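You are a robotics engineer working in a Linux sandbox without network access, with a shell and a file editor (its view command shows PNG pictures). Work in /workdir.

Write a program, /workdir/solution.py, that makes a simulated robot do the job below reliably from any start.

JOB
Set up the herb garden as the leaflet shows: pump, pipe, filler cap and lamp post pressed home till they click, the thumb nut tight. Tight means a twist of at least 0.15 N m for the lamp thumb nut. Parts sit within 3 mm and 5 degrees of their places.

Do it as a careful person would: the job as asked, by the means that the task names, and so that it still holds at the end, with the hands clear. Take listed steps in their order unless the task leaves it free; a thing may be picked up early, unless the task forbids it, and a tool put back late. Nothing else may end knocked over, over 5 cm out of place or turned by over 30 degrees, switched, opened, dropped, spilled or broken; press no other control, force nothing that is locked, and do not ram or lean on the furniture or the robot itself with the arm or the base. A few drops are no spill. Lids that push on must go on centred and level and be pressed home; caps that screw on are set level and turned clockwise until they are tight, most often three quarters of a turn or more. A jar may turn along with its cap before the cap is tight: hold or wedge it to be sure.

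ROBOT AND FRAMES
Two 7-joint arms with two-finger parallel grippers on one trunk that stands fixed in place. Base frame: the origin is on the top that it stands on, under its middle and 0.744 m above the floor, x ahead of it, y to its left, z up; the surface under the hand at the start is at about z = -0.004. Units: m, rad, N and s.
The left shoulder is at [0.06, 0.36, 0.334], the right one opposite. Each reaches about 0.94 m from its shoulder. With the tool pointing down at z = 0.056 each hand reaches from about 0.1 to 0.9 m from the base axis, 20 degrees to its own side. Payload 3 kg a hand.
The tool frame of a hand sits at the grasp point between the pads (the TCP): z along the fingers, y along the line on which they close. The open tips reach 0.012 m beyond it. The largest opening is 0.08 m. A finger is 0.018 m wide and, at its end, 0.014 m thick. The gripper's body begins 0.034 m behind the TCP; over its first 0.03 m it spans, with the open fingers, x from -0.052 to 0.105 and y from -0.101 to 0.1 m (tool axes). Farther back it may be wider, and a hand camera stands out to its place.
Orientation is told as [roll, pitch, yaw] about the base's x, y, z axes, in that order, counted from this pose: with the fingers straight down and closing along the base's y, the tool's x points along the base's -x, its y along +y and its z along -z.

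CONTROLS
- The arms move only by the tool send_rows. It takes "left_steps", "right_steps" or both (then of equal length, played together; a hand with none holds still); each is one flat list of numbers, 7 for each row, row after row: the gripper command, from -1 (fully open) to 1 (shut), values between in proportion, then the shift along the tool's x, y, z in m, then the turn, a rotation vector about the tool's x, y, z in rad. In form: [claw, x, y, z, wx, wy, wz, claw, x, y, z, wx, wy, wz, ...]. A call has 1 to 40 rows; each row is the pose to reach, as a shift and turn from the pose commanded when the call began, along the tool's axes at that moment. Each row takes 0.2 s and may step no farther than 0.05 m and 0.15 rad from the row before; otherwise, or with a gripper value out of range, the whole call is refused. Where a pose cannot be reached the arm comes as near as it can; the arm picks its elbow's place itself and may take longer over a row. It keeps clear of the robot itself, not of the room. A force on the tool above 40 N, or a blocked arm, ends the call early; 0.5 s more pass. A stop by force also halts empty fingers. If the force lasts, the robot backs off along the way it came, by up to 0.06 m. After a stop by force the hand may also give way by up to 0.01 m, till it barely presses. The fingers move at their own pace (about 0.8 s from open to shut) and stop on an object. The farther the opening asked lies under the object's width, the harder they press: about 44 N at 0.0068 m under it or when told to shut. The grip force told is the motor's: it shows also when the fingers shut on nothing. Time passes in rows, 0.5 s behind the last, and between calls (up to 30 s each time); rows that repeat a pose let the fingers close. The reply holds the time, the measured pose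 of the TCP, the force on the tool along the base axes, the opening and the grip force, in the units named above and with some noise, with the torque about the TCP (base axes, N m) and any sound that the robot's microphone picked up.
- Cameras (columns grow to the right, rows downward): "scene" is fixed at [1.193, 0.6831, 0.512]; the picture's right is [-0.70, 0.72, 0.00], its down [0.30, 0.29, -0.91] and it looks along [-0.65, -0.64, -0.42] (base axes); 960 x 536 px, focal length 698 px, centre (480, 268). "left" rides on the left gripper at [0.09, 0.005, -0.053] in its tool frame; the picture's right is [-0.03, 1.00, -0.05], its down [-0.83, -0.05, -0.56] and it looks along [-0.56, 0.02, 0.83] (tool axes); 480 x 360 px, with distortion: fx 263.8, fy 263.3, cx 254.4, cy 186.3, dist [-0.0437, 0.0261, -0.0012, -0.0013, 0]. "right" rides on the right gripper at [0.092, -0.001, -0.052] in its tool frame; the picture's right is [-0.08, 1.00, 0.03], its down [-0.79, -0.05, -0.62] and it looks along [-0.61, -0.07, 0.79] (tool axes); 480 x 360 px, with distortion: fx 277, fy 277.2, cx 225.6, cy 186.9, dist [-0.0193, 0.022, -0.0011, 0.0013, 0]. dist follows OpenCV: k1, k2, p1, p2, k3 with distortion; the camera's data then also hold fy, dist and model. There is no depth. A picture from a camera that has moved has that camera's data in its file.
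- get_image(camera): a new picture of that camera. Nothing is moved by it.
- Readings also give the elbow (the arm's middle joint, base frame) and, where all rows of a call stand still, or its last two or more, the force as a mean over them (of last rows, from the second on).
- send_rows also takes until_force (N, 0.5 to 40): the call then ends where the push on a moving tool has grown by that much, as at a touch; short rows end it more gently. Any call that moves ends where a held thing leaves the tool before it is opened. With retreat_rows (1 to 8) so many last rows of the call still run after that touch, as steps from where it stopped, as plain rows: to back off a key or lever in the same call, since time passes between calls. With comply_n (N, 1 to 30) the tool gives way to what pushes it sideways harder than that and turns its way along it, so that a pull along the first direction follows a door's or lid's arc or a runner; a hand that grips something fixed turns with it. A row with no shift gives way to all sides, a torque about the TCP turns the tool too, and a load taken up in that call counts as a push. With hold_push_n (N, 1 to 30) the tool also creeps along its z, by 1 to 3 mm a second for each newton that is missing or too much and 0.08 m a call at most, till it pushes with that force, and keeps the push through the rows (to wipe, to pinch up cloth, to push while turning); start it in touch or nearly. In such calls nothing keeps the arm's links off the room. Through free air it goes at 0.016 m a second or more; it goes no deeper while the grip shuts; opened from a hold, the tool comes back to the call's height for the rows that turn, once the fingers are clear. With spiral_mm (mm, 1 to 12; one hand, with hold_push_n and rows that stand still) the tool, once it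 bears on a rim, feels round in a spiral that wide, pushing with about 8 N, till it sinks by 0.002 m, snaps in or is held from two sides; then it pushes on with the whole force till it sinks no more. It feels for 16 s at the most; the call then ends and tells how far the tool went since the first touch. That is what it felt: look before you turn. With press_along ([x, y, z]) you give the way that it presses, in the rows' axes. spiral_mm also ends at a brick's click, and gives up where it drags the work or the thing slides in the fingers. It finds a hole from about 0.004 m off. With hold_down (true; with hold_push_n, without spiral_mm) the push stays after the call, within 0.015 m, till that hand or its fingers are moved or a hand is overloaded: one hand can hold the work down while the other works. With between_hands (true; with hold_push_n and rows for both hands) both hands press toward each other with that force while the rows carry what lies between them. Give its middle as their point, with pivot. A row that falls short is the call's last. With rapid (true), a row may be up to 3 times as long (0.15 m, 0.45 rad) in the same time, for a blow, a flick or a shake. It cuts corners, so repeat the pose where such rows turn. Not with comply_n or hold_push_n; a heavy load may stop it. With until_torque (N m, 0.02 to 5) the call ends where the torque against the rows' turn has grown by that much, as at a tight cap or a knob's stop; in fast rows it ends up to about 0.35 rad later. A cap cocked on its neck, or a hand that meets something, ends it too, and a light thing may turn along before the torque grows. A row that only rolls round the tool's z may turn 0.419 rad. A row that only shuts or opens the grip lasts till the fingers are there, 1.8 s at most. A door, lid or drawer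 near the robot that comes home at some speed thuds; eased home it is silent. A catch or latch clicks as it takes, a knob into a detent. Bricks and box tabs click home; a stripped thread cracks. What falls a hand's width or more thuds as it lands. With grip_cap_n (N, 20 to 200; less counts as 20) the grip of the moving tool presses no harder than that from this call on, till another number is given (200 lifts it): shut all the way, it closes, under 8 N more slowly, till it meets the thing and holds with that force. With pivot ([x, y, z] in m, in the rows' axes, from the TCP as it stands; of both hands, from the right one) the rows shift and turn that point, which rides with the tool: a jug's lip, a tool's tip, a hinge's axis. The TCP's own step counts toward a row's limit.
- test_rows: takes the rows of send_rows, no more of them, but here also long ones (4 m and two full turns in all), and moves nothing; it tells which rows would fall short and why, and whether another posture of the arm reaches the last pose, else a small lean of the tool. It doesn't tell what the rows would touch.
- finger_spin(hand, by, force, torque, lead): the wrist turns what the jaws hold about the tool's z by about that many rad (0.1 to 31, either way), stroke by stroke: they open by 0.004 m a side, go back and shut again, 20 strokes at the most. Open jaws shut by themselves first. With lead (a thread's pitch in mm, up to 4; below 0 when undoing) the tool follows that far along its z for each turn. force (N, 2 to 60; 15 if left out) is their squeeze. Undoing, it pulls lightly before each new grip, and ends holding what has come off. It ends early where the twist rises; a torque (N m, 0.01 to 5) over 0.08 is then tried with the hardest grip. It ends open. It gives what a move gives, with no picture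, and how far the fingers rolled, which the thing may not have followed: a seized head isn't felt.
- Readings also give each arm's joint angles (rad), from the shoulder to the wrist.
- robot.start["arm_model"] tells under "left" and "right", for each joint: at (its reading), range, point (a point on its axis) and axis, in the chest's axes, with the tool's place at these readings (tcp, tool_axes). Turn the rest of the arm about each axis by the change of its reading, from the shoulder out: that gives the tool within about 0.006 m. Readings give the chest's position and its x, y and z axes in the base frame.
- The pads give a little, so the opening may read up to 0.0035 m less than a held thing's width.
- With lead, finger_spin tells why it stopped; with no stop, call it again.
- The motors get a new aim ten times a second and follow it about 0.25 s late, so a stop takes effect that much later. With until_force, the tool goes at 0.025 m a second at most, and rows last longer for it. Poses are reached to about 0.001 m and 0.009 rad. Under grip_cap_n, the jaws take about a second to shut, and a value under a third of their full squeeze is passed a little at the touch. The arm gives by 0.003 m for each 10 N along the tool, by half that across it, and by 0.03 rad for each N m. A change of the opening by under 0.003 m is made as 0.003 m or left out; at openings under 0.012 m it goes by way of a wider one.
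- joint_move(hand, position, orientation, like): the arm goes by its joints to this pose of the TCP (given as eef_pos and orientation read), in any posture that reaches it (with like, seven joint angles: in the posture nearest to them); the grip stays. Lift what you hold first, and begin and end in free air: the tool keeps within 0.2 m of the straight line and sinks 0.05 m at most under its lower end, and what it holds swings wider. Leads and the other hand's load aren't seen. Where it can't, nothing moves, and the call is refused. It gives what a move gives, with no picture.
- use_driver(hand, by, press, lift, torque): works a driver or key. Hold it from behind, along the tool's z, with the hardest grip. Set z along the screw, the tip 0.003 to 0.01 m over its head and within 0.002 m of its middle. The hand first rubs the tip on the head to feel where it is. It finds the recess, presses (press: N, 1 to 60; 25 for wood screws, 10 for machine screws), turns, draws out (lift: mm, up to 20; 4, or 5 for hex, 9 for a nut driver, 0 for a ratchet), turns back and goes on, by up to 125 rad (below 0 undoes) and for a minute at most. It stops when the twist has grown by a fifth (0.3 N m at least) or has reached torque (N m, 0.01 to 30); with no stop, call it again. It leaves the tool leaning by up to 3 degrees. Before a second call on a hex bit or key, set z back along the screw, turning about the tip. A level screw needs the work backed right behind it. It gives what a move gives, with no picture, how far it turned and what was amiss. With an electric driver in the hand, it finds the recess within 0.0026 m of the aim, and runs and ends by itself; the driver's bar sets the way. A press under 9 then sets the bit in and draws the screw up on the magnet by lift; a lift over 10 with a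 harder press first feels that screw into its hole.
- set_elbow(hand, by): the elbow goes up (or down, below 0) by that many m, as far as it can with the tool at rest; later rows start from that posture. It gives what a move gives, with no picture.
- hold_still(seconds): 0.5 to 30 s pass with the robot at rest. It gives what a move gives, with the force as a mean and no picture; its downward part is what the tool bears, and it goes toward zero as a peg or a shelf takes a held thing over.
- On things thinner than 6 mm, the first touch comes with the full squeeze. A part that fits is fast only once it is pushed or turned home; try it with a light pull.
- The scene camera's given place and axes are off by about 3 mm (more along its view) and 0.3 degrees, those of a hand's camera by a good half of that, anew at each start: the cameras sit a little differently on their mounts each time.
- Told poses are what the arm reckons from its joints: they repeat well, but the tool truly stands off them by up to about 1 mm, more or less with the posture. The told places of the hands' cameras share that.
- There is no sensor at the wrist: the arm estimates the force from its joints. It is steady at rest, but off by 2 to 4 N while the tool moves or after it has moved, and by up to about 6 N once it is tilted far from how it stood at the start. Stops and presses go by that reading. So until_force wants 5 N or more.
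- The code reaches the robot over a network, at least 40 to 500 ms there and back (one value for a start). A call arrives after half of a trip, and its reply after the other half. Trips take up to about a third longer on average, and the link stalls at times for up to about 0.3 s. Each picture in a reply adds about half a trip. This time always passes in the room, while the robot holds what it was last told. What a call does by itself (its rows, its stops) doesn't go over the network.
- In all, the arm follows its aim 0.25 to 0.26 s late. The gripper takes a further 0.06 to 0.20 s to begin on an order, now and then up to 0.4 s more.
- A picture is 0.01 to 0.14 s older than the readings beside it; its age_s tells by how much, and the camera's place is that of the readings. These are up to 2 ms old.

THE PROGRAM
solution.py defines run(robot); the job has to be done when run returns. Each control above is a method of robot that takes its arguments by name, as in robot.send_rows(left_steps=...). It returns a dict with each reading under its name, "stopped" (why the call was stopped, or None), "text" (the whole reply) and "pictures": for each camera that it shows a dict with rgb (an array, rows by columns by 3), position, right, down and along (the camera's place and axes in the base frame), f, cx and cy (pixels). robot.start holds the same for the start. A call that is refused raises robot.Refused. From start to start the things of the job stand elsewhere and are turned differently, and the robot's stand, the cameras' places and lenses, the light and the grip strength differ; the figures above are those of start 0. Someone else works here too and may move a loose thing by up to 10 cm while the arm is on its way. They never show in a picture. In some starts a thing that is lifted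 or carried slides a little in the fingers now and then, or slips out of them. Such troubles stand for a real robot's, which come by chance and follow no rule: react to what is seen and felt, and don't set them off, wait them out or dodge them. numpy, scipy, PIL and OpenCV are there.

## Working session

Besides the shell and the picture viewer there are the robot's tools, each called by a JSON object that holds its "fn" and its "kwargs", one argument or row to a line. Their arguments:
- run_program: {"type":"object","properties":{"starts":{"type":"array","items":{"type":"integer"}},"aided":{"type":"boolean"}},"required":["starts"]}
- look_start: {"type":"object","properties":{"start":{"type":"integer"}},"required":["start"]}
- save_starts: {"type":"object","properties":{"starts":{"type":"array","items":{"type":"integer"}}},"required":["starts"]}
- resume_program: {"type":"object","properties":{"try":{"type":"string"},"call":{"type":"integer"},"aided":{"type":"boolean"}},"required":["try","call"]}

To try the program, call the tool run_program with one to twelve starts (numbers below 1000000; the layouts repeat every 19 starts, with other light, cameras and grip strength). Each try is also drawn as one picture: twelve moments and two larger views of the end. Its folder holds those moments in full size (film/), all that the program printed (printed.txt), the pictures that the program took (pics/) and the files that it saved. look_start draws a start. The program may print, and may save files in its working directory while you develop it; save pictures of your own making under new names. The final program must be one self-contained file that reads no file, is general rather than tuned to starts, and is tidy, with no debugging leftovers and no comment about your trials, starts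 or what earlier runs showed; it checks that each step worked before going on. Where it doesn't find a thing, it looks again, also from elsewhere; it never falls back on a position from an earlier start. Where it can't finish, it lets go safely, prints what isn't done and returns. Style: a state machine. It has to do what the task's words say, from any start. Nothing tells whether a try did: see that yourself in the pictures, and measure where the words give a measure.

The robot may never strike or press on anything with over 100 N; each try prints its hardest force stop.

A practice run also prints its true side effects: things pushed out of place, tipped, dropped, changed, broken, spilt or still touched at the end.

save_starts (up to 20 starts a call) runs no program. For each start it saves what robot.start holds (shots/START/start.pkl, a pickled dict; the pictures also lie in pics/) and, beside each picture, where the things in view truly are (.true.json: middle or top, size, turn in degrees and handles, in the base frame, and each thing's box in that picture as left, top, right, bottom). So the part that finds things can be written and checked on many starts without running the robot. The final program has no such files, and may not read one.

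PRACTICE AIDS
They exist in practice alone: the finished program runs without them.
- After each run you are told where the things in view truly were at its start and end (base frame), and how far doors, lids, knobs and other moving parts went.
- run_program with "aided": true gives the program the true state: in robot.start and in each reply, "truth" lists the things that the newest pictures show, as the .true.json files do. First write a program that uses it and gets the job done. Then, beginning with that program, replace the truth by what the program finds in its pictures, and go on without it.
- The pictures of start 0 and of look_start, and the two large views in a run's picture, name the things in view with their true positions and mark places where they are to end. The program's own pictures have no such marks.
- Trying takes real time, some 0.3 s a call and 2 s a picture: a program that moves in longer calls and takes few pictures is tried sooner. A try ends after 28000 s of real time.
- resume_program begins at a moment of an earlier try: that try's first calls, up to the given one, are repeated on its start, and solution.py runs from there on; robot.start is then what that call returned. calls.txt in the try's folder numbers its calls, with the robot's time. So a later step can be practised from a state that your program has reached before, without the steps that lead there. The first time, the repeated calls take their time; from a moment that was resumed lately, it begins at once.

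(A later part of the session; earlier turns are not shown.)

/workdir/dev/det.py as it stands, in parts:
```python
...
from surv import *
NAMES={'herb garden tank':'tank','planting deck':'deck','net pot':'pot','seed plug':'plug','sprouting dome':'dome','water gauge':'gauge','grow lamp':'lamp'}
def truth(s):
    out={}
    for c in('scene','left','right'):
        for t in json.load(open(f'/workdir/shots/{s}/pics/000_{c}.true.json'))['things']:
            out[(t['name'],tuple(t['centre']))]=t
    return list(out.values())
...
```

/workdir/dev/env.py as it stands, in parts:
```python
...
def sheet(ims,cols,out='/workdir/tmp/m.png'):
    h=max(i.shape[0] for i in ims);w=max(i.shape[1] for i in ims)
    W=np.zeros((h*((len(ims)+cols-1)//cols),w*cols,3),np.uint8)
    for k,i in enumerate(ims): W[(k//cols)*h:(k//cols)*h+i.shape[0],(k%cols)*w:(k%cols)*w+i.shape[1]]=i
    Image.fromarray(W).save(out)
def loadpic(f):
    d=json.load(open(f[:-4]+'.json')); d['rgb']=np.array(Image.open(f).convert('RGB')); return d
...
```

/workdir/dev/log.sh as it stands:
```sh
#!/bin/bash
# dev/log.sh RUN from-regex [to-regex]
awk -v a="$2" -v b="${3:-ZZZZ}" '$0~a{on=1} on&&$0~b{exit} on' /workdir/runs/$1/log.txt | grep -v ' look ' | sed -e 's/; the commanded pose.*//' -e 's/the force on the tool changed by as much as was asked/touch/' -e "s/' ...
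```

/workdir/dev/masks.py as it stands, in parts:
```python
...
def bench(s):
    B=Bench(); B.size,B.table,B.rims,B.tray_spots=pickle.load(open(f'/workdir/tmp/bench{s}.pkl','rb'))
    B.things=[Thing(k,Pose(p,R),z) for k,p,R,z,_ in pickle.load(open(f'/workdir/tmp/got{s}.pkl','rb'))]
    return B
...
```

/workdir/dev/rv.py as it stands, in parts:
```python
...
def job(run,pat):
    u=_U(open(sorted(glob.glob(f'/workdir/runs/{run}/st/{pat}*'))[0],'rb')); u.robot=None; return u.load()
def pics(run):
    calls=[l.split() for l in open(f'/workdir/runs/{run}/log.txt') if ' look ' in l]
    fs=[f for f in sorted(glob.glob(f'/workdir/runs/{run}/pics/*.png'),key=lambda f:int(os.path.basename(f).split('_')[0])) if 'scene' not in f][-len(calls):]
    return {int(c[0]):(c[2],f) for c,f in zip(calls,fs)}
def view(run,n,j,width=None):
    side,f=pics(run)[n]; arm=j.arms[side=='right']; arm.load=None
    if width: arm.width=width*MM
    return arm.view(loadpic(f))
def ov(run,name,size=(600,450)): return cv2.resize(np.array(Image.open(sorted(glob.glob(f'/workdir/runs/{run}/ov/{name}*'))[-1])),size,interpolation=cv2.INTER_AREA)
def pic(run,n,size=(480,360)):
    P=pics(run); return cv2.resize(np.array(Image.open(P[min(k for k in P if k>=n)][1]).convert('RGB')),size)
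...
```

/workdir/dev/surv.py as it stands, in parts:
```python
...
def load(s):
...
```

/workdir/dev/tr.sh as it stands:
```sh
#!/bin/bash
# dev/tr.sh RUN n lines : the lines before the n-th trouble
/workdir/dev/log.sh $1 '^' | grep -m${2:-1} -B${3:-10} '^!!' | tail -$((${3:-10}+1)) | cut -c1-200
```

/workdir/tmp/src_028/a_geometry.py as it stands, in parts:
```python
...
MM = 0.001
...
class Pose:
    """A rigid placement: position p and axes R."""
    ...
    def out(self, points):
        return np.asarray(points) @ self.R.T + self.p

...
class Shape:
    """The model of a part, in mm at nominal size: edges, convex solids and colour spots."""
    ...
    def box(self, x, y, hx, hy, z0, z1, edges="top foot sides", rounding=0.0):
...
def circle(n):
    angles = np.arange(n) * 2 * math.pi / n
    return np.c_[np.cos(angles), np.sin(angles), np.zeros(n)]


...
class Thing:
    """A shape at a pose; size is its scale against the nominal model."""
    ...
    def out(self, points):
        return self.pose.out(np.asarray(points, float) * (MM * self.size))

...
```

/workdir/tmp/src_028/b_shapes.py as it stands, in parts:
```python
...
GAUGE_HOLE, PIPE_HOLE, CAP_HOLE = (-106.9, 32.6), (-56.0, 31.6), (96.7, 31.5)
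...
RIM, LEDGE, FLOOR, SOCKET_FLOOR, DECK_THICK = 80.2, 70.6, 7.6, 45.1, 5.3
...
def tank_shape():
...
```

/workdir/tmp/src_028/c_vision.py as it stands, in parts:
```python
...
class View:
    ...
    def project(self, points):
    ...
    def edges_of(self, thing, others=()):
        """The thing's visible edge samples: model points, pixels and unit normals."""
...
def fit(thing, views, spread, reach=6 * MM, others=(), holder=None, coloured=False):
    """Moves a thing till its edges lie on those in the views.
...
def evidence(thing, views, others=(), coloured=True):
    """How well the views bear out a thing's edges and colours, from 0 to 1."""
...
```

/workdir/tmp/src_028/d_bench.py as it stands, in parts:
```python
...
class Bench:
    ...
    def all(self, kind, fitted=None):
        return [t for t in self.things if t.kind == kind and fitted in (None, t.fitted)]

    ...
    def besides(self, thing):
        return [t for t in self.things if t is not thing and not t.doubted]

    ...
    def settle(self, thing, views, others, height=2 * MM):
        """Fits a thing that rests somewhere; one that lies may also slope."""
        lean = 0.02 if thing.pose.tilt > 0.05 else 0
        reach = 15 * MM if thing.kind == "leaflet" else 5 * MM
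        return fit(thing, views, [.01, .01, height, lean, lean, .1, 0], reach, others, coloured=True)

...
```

```bash
cd /workdir && dev/tr.sh 028_start31 1 14; echo; dev/tr.sh 028_start31 2 6;  echo; dev/tr.sh 028_start26 1 26; echo; dev/tr.sh 028_start27 1 7; echo; dev/tr.sh 028_start28 1 20
```

```text
    fit check pot s0.79 d(-1.3,-0.3,-0.2) a(0,0,0) -> p(482.2,-167.7,30.7)
CHOOSE pot call 150 t300 wall460
APPROACH pot call 150 t300 wall462
  152 t305 Rset_elbow n0 {by: 0.048046985255088104} p(482.4,-167.8,137.2) F(0,-1,-0) w43.6 g0
  153 t307 R n8  p(669.8,-233.9,201.0) F(0,-0,-1) w59.6 g0.1
    fit settle pot s0.75 d(0.4,0.4,-0.1) a(0,0,0) -> p(670.3,-233.1,-4.0)
  156 t310 R n7  p(670.2,-233.4,102.2) F(0,-0,-0) w52.8 g0.1
    fit settle pot s0.70 d(-0.3,0.2,-0.3) a(0,0,0) -> p(670.0,-233.0,-4.3)
GRASP pot call 157 t310 wall472
    choice right cost0.8 carry w38.5 open53 gc0.0 tool(670.0,-233.0,51.5) polar(0.21,0.62,0.05,-0.00,0.00,0.06)
  158 t312 R n3  p(670.0,-233.4,86.5) F(0,-1,1) w52.8 g0
  159 t315 R n9 {uf: 6} p(669.9,-233.1,51.6) F(0,-0,-1) w52.8 g0
  160 t316 R n2 {grip_cap_n: 20} p(669.9,-233.2,51.4) F(0,-1,-1) w46.0 g17
  161 t318 R n2 {grip_cap_n: 20} p(669.9,-233.2,51.4) F(0,-1,-1) w46.0 g18
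!! TROUBLE the fingers did not close on the pot

GRASP pot call 196 t367 wall533
    choice right cost0.9 carry w38.5 open53 gc0.0 tool(669.5,-232.3,51.6) polar(0.21,0.62,0.05,-0.00,-0.00,1.10)
  197 t369 R n3  p(669.6,-231.9,86.2) F(0,-1,1) w52.4 g0
  198 t371 R n9 {uf: 6} p(668.7,-232.1,51.3) F(2,-2,-2) w52.4 g0.1
  199 t373 R n2 {grip_cap_n: 20} p(668.8,-232.1,51.3) F(2,-2,-2) w45.6 g16
  200 t374 R n2 {grip_cap_n: 20} p(668.8,-232.1,51.3) F(2,-2,-2) w45.6 g16
!! TROUBLE the fingers did not close on the pot

  31 t72 L n9 {uf: 6} p(703.4,186.5,44.4) F(-2,-0,1) w23.0 g0 >> stopped in row 9: touch
  32 t73 L n3  p(703.2,186.6,45.4) F(-3,0,-1) w23.0 g0
  33 t75 L n2 {grip_cap_n: 200} p(703.3,186.6,45.4) F(-2,0,-1) w7.3 g46
  34 t76 L n4  p(702.8,186.7,95.5) F(-0,-0,-3) w7.3 g45
CARRY pump call 34 t76 wall164
  35 t79 L n12  p(567.5,-55.7,160.8) F(1,1,-1) w7.3 g45
    fit load pump s0.72 d(-0.1,0,-0.4) a(0,0,-0.2) -> p(567.3,-55.9,108.7) tilt0.3
    fit <genexpr> tank s0.70 d(1.4,-0.1,-1.5) a(0,0,0) -> p(534.7,-104.8,-10.7)
    fit <genexpr> tank s0.78 d(-1.0,1.6,1.0) a(0,0,0) -> p(532.4,-103.1,-8.3)
  37 t81 L n5  p(566.9,-54.7,75.8) F(-2,-1,1) w7.3 g45
    fit load pump s0.71 d(-0.1,0,-0.2) a(0,0,0.1) -> p(567.5,-54.8,24.2) tilt0.2
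    fit <genexpr> tank s0.69 d(-0.4,-0.1,0.3) a(0,0,0.1) -> p(531.9,-103.2,-7.9)
    fit <genexpr> tank s0.69 d(-0.4,-0.1,0.3) a(0,0,0.1) -> p(531.9,-103.1,-7.9)
INSERT pump call 38 t81 wall172
    seated(566.3,-54.6,50.8) polar(-0.69,0.65,0.05,-0.00,0.00,1.36) seat(566.7,-54.7,-0.9)
  39 t83 L n3  p(565.6,-55.0,66.0) F(-1,-1,-0) w7.3 g45
  40 t86 L n8 {uf: 6} p(566.7,-55.1,57.7) F(1,1,2) w7.3 g44 >> stopped in row 8: touch
  41 t87 L n2 {uf: 8} p(566.5,-55.0,57.6) F(-0,1,6) w7.3 g44
  42 t89 L n7 {uf: 8} p(567.5,-54.5,56.1) F(1,-1,-0) w7.3 g45 >> stopped in row 6: touch
  43 t90 L n2 {uf: 11} p(565.1,-54.8,56.6) F(1,1,2) w7.3 g45
  44 t92 L n7 {uf: 11} p(565.6,-55.5,56.0) F(0,2,-0) w7.3 g45 >> stopped in row 6: touch
  45 t107 L n5 {hold_push_n: 8, spiral_mm: 4} p(564.4,-46.9,56.8) F(1,2,6) w7.6 g45 >> went: [-0.0011, 0.0083, 0.0008]
  46 t109 Ljoint_move n0  p(564.9,-47.1,56.8) F(-0,-0,-1) w7.6 g45
  47 t110 L n3  p(565.5,-51.7,57.0) F(-3,1,-1) w7.6 g45
  48 t111 L n2 {uf: 8} p(565.6,-52.0,57.0) F(-4,2,2) w7.6 g45
  49 t113 L n7 {uf: 8} p(565.6,-52.4,56.9) F(-2,0,-2) w7.6 g45 >> stopped in row 5: touch
!! TROUBLE the pump did not go into its seat

    fit check pipe s0.71 d(-0.5,0.1,0.1) a(0,0,0) -> p(452.4,-188.4,39.7)
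CHOOSE deck call 95 t185 wall322
APPROACH deck call 95 t185 wall322
  96 t190 L n20  p(442.2,579.1,312.5) F(-0,0,-1) w16.3 g0.1
  98 t193 R n8  p(466.3,-491.5,169.0) F(-1,0,1) w59.8 g0.1
    fit settle deck s0.92 d(-0.7,1.0,-0.4) a(0,0,-0.2) -> p(462.8,-508.2,-3.4)
  101 t196 R n7  p(466.0,-491.2,68.3) F(-1,-0,1) w23.7 g0
!! TROUBLE the deck is gone

  312 t536 R n14  p(503.4,-51.7,229.0) F(-1,0,-0) w45.0 g18
    fit load dome s0.57 d(0,0,0.4) a(0,0,0) -> p(503.4,-51.7,199.2) tilt0.2
    fit <genexpr> deck s0.81 d(0.8,0.7,0) a(0,0,0.4) -> p(481.3,-21.6,70.3)
    fit <genexpr> deck s0.81 d(0.8,0.7,0) a(0,0,0.4) -> p(481.3,-21.6,70.3)
  314 t538 R n5  p(506.0,-51.4,144.0) F(-1,-1,-0) w45.0 g18
    fit load dome s0.70 d(0,0,0.1) a(0,0,0) -> p(505.6,-50.9,114.7) tilt0.3
    fit <genexpr> deck s0.73 d(2.3,-2.0,0) a(0,0,-0.3) -> p(483.6,-23.6,70.3)
    fit <genexpr> deck s0.73 d(2.3,-2.0,0) a(0,0,-0.3) -> p(483.6,-23.6,70.3)
INSERT dome call 315 t538 wall871
    seated(513.1,-49.9,107.0) polar(0.60,0.55,0.11,-0.00,0.00,0.44) seat(513.2,-49.8,77.7)
  316 t540 R n3  p(513.2,-50.1,134.1) F(-2,-0,0) w45.0 g19
  317 t543 R n8 {uf: 6} p(513.2,-49.8,123.7) F(-1,-1,1) w45.0 g19
  318 t544 R n4 {uf: 6} p(513.1,-49.8,114.5) F(-2,1,1) w45.0 g18
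  319 t546 R n9 {uf: 6} p(513.1,-49.7,112.2) F(-1,1,1) w45.0 g19 >> stopped in row 5: touch
  320 t548 R n7 {uf: 8} p(513.3,-49.4,112.0) F(-2,-0,1) w45.0 g18 >> stopped in row 4: touch
  321 t550 R n7 {uf: 11} p(513.5,-49.6,111.7) F(-2,-0,1) w45.0 g18 >> stopped in row 6: touch
  322 t567 R n5 {hold_push_n: 8, spiral_mm: 4} p(513.8,-47.9,110.5) F(-3,-3,8) w44.5 g17 >> went: [0.0001, 0.0015, -0.0007]
  323 t568 Rjoint_move n0  p(513.7,-47.9,110.6) F(-2,-0,-0) w44.5 g16
  324 t569 R n3  p(513.3,-48.7,110.7) F(-2,0,-1) w44.5 g17
  325 t571 R n6 {uf: 8} p(513.5,-48.4,110.6) F(-2,1,-0) w44.5 g17 >> stopped in row 4: touch
!! TROUBLE the dome did not go into its seat
```

```bash
cd /workdir && cat > tmp/t.py <<'E'
from rv import *
S=(640,480)
sheet([ov('028_start31','0157_pot',S),pic('028_start31',196,S),ov('028_start26','0038_tank',S),pic('028_start27',102,S)],2)
T=dict(json.loads(l) for l in open(f'/workdir/runs/028_start31/truth.jsonl'))
for n in (3,155,157,196):
    print(n,[x for x in T.get(n,[]) if x['name']=='net pot' and abs(x['centre'][0]-.67)<.02])
T=dict(json.loads(l) for l in open(f'/workdir/runs/028_start26/truth.jsonl'))
for n in (36,38,55,57,58,59): print(n,[x for x in T.get(n,[]) if x['name'] in('herb garden tank','pump','water pump')])
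E
dev/py tmp/t.py; dev/log.sh 028_start26 'CARRY pump call [67]' CHOOSE
```

```text
3 [{'name': 'net pot', 'centre': [0.669, -0.233, 0.022], 'size': [0.051, 0.048, 0.051], 'yaw': 77.0, 'tilt': 0, 'foot_top_z': [-0.003, 0.048]}, {'name': 'net pot', 'centre': [0.659, -0.161, 0.022], 'size': [0.051, 0.048, 0.051], 'yaw': 132.0, 'tilt': 0, 'foot_top_z': [-0.003, 0.048]}, {'name': 'net pot', 'centre': [0.673, -0.436, 0.022], 'size': [0.051, 0.048, 0.051], 'yaw': 10.0, 'tilt': 0, 'foot_top_z': [-0.003, 0.048]}]
155 []
157 [{'name': 'net pot', 'centre': [0.669, -0.233, 0.022], 'size': [0.051, 0.048, 0.051], 'yaw': 77.0, 'tilt': 0, 'foot_top_z': [-0.003, 0.048]}, {'name': 'net pot', 'centre': [0.659, -0.161, 0.022], 'size': [0.051, 0.048, 0.051], 'yaw': 132.0, 'tilt': 0, 'foot_top_z': [-0.003, 0.048]}, {'name': 'net pot', 'centre': [0.673, -0.436, 0.022], 'size': [0.051, 0.048, 0.051], 'yaw': 10.0, 'tilt': 0, 'foot_top_z': [-0.003, 0.048]}]
196 [{'name': 'net pot', 'centre': [0.67, -0.233, 0.022], 'size': [0.051, 0.048, 0.051], 'yaw': 60.0, 'tilt': 0, 'foot_top_z': [-0.003, 0.048]}, {'name': 'net pot', 'centre': [0.659, -0.161, 0.022], 'size': [0.051, 0.048, 0.051], 'yaw': 132.0, 'tilt': 0, 'foot_top_z': [-0.003, 0.048]}, {'name': 'net pot', 'centre': [0.673, -0.436, 0.022], 'size': [0.051, 0.048, 0.051], 'yaw': 10.0, 'tilt': 0, 'foot_top_z': [-0.003, 0.048]}]
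36 [{'name': 'herb garden tank', 'centre': [0.548, -0.105, 0.028], 'size': [0.261, 0.148, 0.075], 'yaw': -96.0, 'tilt': 0, 'foot_top_z': [-0.009, 0.066]}]
38 [{'name': 'herb garden tank', 'centre': [0.548, -0.105, 0.028], 'size': [0.261, 0.148, 0.075], 'yaw': -96.0, 'tilt': 0, 'foot_top_z': [-0.009, 0.066]}]
55 [{'name': 'herb garden tank', 'centre': [0.548, -0.105, 0.028], 'size': [0.261, 0.148, 0.075], 'yaw': -96.0, 'tilt': 0, 'foot_top_z': [-0.009, 0.066]}]
57 [{'name': 'herb garden tank', 'centre': [0.548, -0.105, 0.028], 'size': [0.261, 0.148, 0.075], 'yaw': -96.0, 'tilt': 0, 'foot_top_z': [-0.009, 0.066]}]
58 []
59 [{'name': 'herb garden tank', 'centre': [0.548, -0.105, 0.028], 'size': [0.261, 0.148, 0.075], 'yaw': -96.0, 'tilt': 0, 'foot_top_z': [-0.009, 0.066]}]
CARRY pump call 75 t146 wall257
  76 t151 L n22  p(566.9,-54.9,161.1) F(0,0,-0) w7.6 g45
    fit load pump s0.72 d(0,-0.1,-0.2) a(0,0,-10.5) -> p(567.2,-55.0,109.7) tilt0.1
    fit <genexpr> tank s0.78 d(-0.1,-0.4,0.2) a(0,0,0.1) -> p(531.8,-103.5,-7.8)
    fit <genexpr> tank s0.78 d(-0.1,-0.4,0.2) a(0,0,0.1) -> p(531.8,-103.5,-7.8)
  78 t153 L n5  p(566.4,-55.2,76.1) F(-2,1,-1) w7.6 g45
    fit load pump s0.66 d(-0.1,-0.1,-0.3) a(0,0,0.1) -> p(566.9,-55.3,25.2) tilt0.1
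    fit <genexpr> tank s0.75 d(-0.1,-0.2,0.1) a(0,0,-0.2) -> p(531.7,-103.7,-7.7)
    fit <genexpr> tank s0.75 d(-0.1,-0.2,0.1) a(0,0,-0.2) -> p(531.7,-103.7,-7.7)
INSERT pump call 79 t153 wall267
    seated(566.2,-55.1,50.5) polar(-0.69,0.65,0.05,-0.00,0.00,1.18) seat(566.6,-55.3,-0.6)
  80 t155 L n3  p(566.3,-55.9,65.6) F(0,2,-0) w7.6 g45
  81 t157 L n8 {uf: 6} p(566.6,-55.5,56.7) F(-2,2,1) w7.6 g44
  82 t159 L n7 {uf: 6} p(567.1,-55.2,56.5) F(-2,2,-1) w7.6 g45 >> stopped in row 4: touch
  83 t160 L n2 {uf: 8} p(566.3,-55.8,56.6) F(-0,2,2) w7.6 g45
  84 t161 L n7 {uf: 8} p(566.4,-55.8,56.5) F(-1,2,-2) w7.6 g45 >> stopped in row 5: touch
  85 t162 L n2 {uf: 11} p(565.9,-54.6,56.6) F(-1,2,2) w7.6 g45
  86 t164 L n7 {uf: 11} p(566.3,-54.6,56.6) F(-0,2,-0) w7.6 g45 >> stopped in row 6: touch
  87 t169 L n5 {hold_push_n: 8, spiral_mm: 4} p(569.3,-55.3,50.8) F(-2,1,1) w7.6 g45 >> went: [0.0033, -0.0006, -0.006] stopped in row 5: it sank and bears again, or is held from two sides
  88 t170 Ljoint_move n0  p(569.3,-55.3,50.8) F(-2,1,0) w7.6 g45
  89 t171 L n3  p(568.8,-55.0,51.1) F(1,0,-2) w7.6 g45
  90 t173 L n4 {uf: 8} p(568.6,-55.4,50.8) F(1,1,-1) w7.6 g45 >> stopped in row 4: touch
PRESS pump call 90 t173 wall296
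  91 t176 L n22 {uf: 22} p(568.9,-55.4,49.4) F(2,-1,-1) w7.6 g45 >> heard: snap stopped in row 14: touch
CHECK pump call 91 t176 wall300
  92 t177 L n2  p(567.6,-55.4,50.3) F(-0,0,-1) w14.6 g0.1
  93 t179 L n4  p(566.7,-55.4,100.6) F(-1,1,-3) w14.6 g0
    fit check pump s0.51 d(1.2,0.6,0.1) a(0,0,0.2) -> p(567.8,-54.6,-0.6)
```

View /workdir/tmp/m.png

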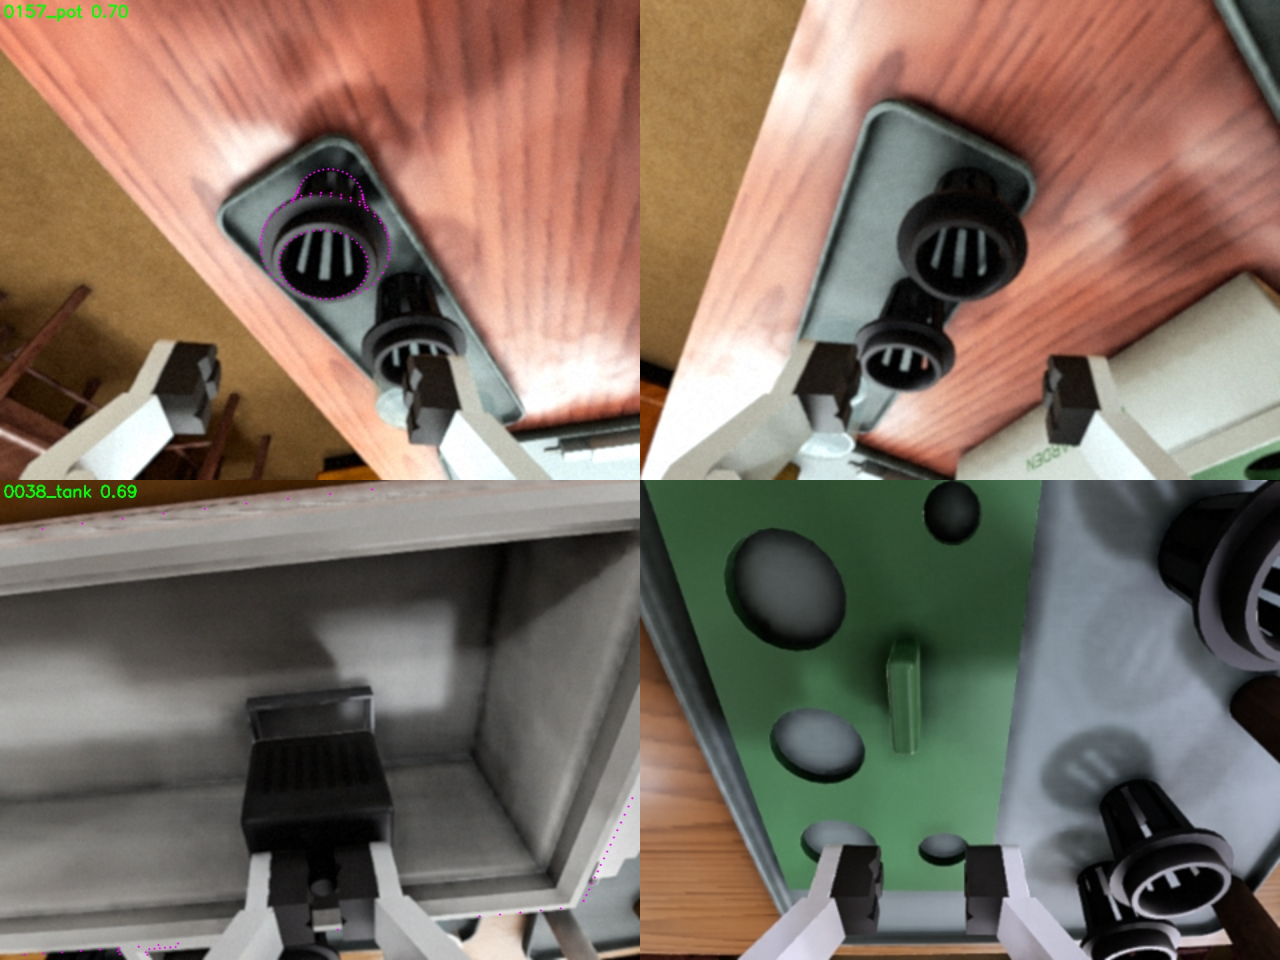

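```bash
cd /workdir && cat > tmp/t.py <<'E'
from rv import *
r='028_start27'
T=dict(json.loads(l) for l in open(f'/workdir/runs/{r}/truth.jsonl'))
for n in (99,100,102,109,111,120,125): print(n,[x for x in T.get(n,[]) if x['name']=='planting deck'])
j=job(r,'0095_app'); print(sorted(k for k in pics(r) if 95<k<105))
deck=j.bench.all('deck')[0]
v1=view(r,99 if 99 in pics(r) else 100,j,59.8); v2=view(r,102,j,23.7)
o=j.bench.besides(deck); d1=j.bench.settle(deck,[v1],o,.0003)
print(evidence(d1,[v2],o),evidence(d1,[v2],o,False)); d2=j.bench.settle(d1,[v2],o); print(d2.score,d2.pose.p-d1.pose.p)
im=cv2.resize(v2.rgb,None,fx=2,fy=2)
for q in v2.edges_of(d1,o)[1]: cv2.circle(im,tuple((q*2).astype(int).tolist()),1,(255,0,255),-1)
sheet([im],1)
E
dev/py tmp/t.py
```

```text
99 [{'name': 'planting deck', 'centre': [0.464, -0.508, 0.01], 'size': [0.26, 0.111, 0.028], 'yaw': -13.0, 'tilt': 0, 'foot_top_z': [-0.004, 0.024]}]
100 []
102 [{'name': 'planting deck', 'centre': [0.433, -0.508, 0.01], 'size': [0.26, 0.111, 0.028], 'yaw': -13.0, 'tilt': 0, 'foot_top_z': [-0.004, 0.024]}]
109 []
111 []
120 []
125 [{'name': 'planting deck', 'centre': [0.433, -0.508, 0.01], 'size': [0.26, 0.111, 0.028], 'yaw': -13.0, 'tilt': 0, 'foot_top_z': [-0.004, 0.024]}]
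[99, 102]
0.041936665710537974 0.041936665710537974
0.09828941522840776 [-0. -0. -0.]
```

View /workdir/tmp/m.png

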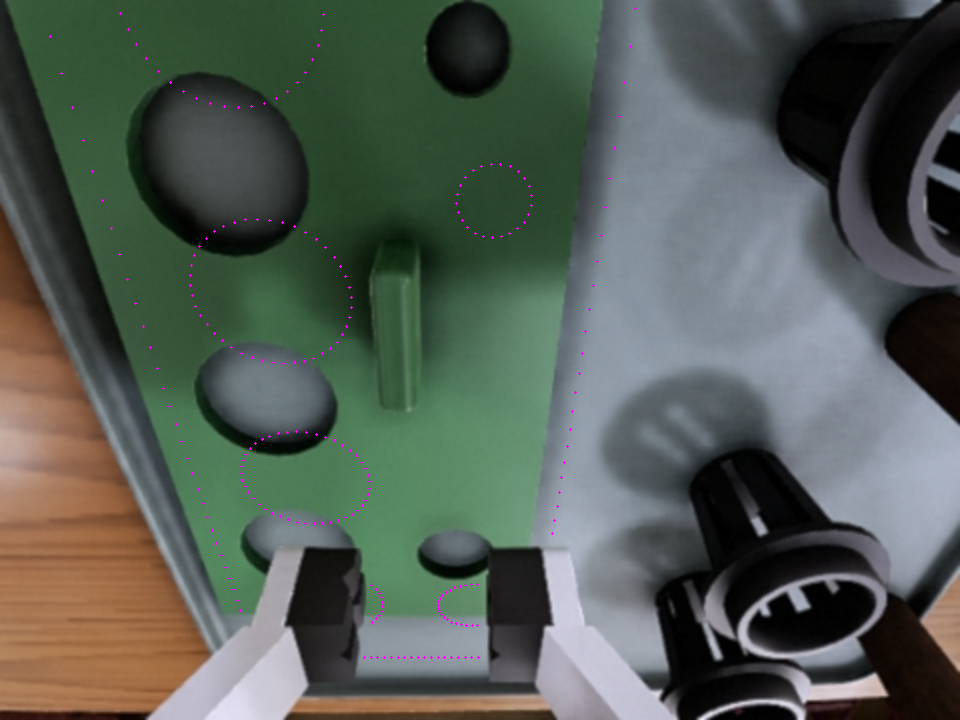

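```bash
cd /workdir && cat > tmp/t.py <<'E'
from rv import *
ims=[]
for r in sorted(glob.glob('/workdir/runs/02[78]_*'))[:12:2]:
    r=os.path.basename(r); P=pics(r)
    f=os.path.basename(sorted(glob.glob(f'/workdir/runs/{r}/st/*insert_pump*'))[0]); n=int(f[:4]); j=job(r,f)
    tank=j.bench.all('tank')[0]
    for k in (n-2,n):
        v=j.arm.view(loadpic(P[k][1])); c=v.project(tank.out((*PIPE_HOLE,15))); h=60 if k<n else 90
        M=np.array([[180/h,0,180-180/h*c[0]],[0,180/h,180-180/h*c[1]]]); im=cv2.warpAffine(v.rgb,M,(360,360),flags=cv2.INTER_CUBIC)
        im=np.clip(im*(200/np.percentile(im,90)),0,255).astype(np.uint8)
        for q in v.project(tank.out([(PIPE_HOLE[0]+a*25,PIPE_HOLE[1]+b*21,15) for a in(-1,1) for b in(-1,1)])): cv2.circle(im,tuple((M@[*q,1]).astype(int).tolist()),2,(255,0,255),-1)
        ims.append(im)
sheet(ims,4)
E
dev/py tmp/t.py
```

```text
(no output)
```

View /workdir/tmp/m.png

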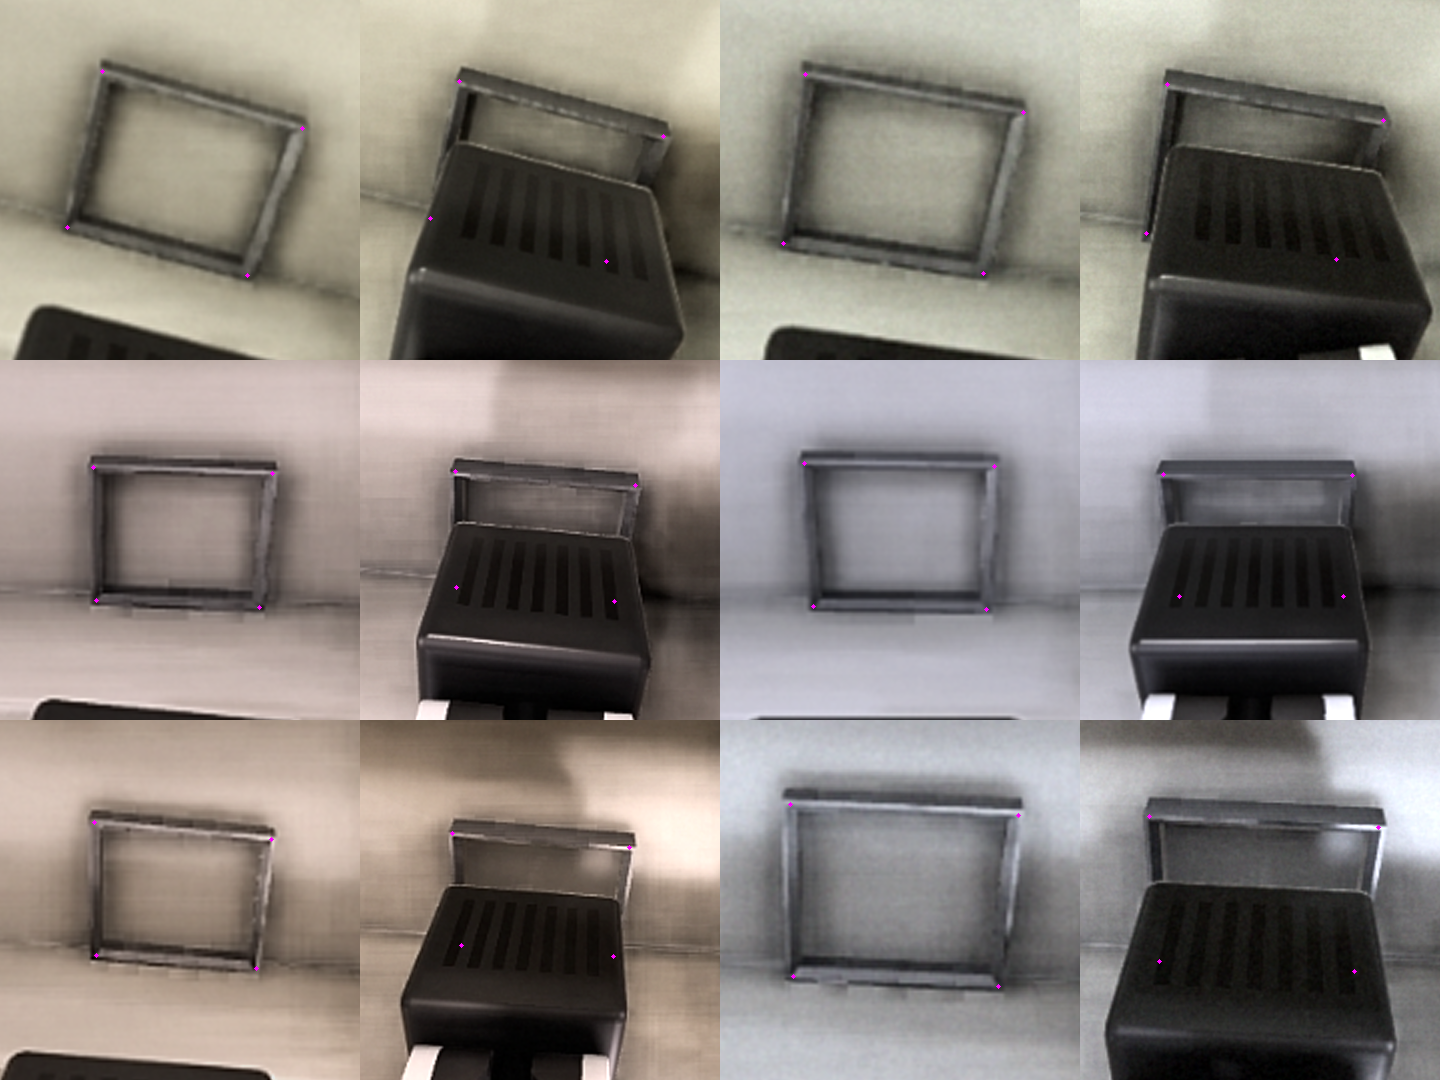

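```bash
cd /workdir && cat > tmp/t.py <<'E'
from rv import *
import re
D=[]
for r in sorted(glob.glob('/workdir/runs/02[4578]_*')):
    r=os.path.basename(r); P=pics(r)
    fs=sorted(glob.glob(f'/workdir/runs/{r}/st/*insert_pump*')); cs=sorted(glob.glob(f'/workdir/runs/{r}/st/*check_pump*'))
    if not cs: continue
    f=os.path.basename(fs[-1]); n=int(f[:4]); j=job(r,f); j2=job(r,os.path.basename(cs[0]))
    tank=j.bench.all('tank')[0]
    views=[j.arm.view(loadpic(P[k][1])) for k in (n-2,n)]
    D.append((r,tank,views,j2.arm.pose@j2.arm.load.pose))
ts=tank_shape(); ts.solids=ts.solids[2:]
def trial(hx,hy,z0,z1,show=False):
    s=Shape(); s.box(0,0,hx,hy,z0,z1,'outline'); out=[]
    for r,tank,views,end in D:
        bay=Thing('bay',Pose(tank.out((*PIPE_HOLE,FLOOR)),tank.pose.R),tank.size,s); bay.fitted=True
        q=fit(bay,views,[.001,.001,0,0,0,.01,0],2*MM,[Thing('tank',tank.pose,tank.size,ts)])
        out.append([q.score,*((q.pose.p-end.p)@tank.pose.R*1e3)[:2],*((bay.pose.p-end.p)@tank.pose.R*1e3)[:2],(q.pose.yaw-bay.pose.yaw)*57.3])
        if show: print(r,np.array(out[-1]))
    return np.array(out)
p=np.array([26,22,-1,7.4]); best=trial(*p)[:,0].mean()
for st in (.8,.4,.2):
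    for i in (0,1,2,0,1,2):
        for sg in (1,-1):
            q=p.copy(); q[i]+=sg*st; s=trial(*q)[:,0].mean()
            if s>best: p,best=q,s
print(p,best); a=trial(*p,True); print(a.mean(0),a.std(0))
E
time dev/py tmp/t.py
```

```text
Traceback (most recent call last):
  File "/workdir/tmp/t.py", line 8, in <module>
    f=os.path.basename(fs[-1]); n=int(f[:4]); j=job(r,f); j2=job(r,os.path.basename(cs[0]))
                                                ~~~^^^^^
  File "/workdir/dev/rv.py", line 9, in job
    u=_U(open(sorted(glob.glob(f'/workdir/runs/{run}/st/{pat}*'))[0],'rb')); u.robot=None; return u.load()
                                                                                                  ~~~~~~^^
TypeError: Choice.__new__() missing 1 required positional argument: 'use'

real	0m0.453s
user	0m0.581s
sys	0m0.046s
```

```bash
cd /workdir && sed -i 's/02\[4578\]/02[578]/' tmp/t.py && time dev/py tmp/t.py
```

```text
[26.  22.8  1.8  7.4] 0.7102461984807096
025_start19 [ 0.69  0.04 -0.4   0.54 -0.42 -0.23]
025_start20 [ 0.67  0.26 -0.22  0.4   0.21  0.04]
025_start23 [ 0.74  0.34 -0.07  0.34 -0.16  0.11]
025_start29 [ 0.75 -0.23 -0.08 -0.25 -0.67  0.09]
027_start34 [ 0.77  0.92 -0.38  0.92 -0.7   0.04]
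027_start38 [ 0.71  0.09  0.22  0.35 -0.03 -0.15]
027_start39 [ 0.71 -0.07 -0.12 -0.19 -0.55  0.1 ]
027_start43 [ 0.74  0.23 -0.84  0.14 -0.81  0.04]
028_start25 [ 0.74 -0.07 -0.3  -0.25 -0.57 -0.01]
028_start26 [ 0.64 -0.44 -0.93  0.06 -2.54  0.15]
028_start27 [ 0.7   0.22 -0.16 -0.14 -0.16  0.15]
028_start28 [ 0.73  0.05 -0.03 -0.16 -0.16  0.12]
028_start30 [ 0.69  0.24 -0.17  0.38 -0.14 -0.06]
028_start31 [ 0.66 -0.17  0.27 -0.03 -0.16 -0.12]
028_start32 [ 0.72 -0.35 -0.24 -0.24 -0.01  0.14]
028_start62 [ 0.69  0.28 -0.33  0.51 -0.48  0.06]
[ 0.71  0.08 -0.24  0.15 -0.46  0.03] [0.03 0.31 0.31 0.34 0.6  0.11]
real	0m16.418s
user	0m16.386s
sys	0m0.134s
```

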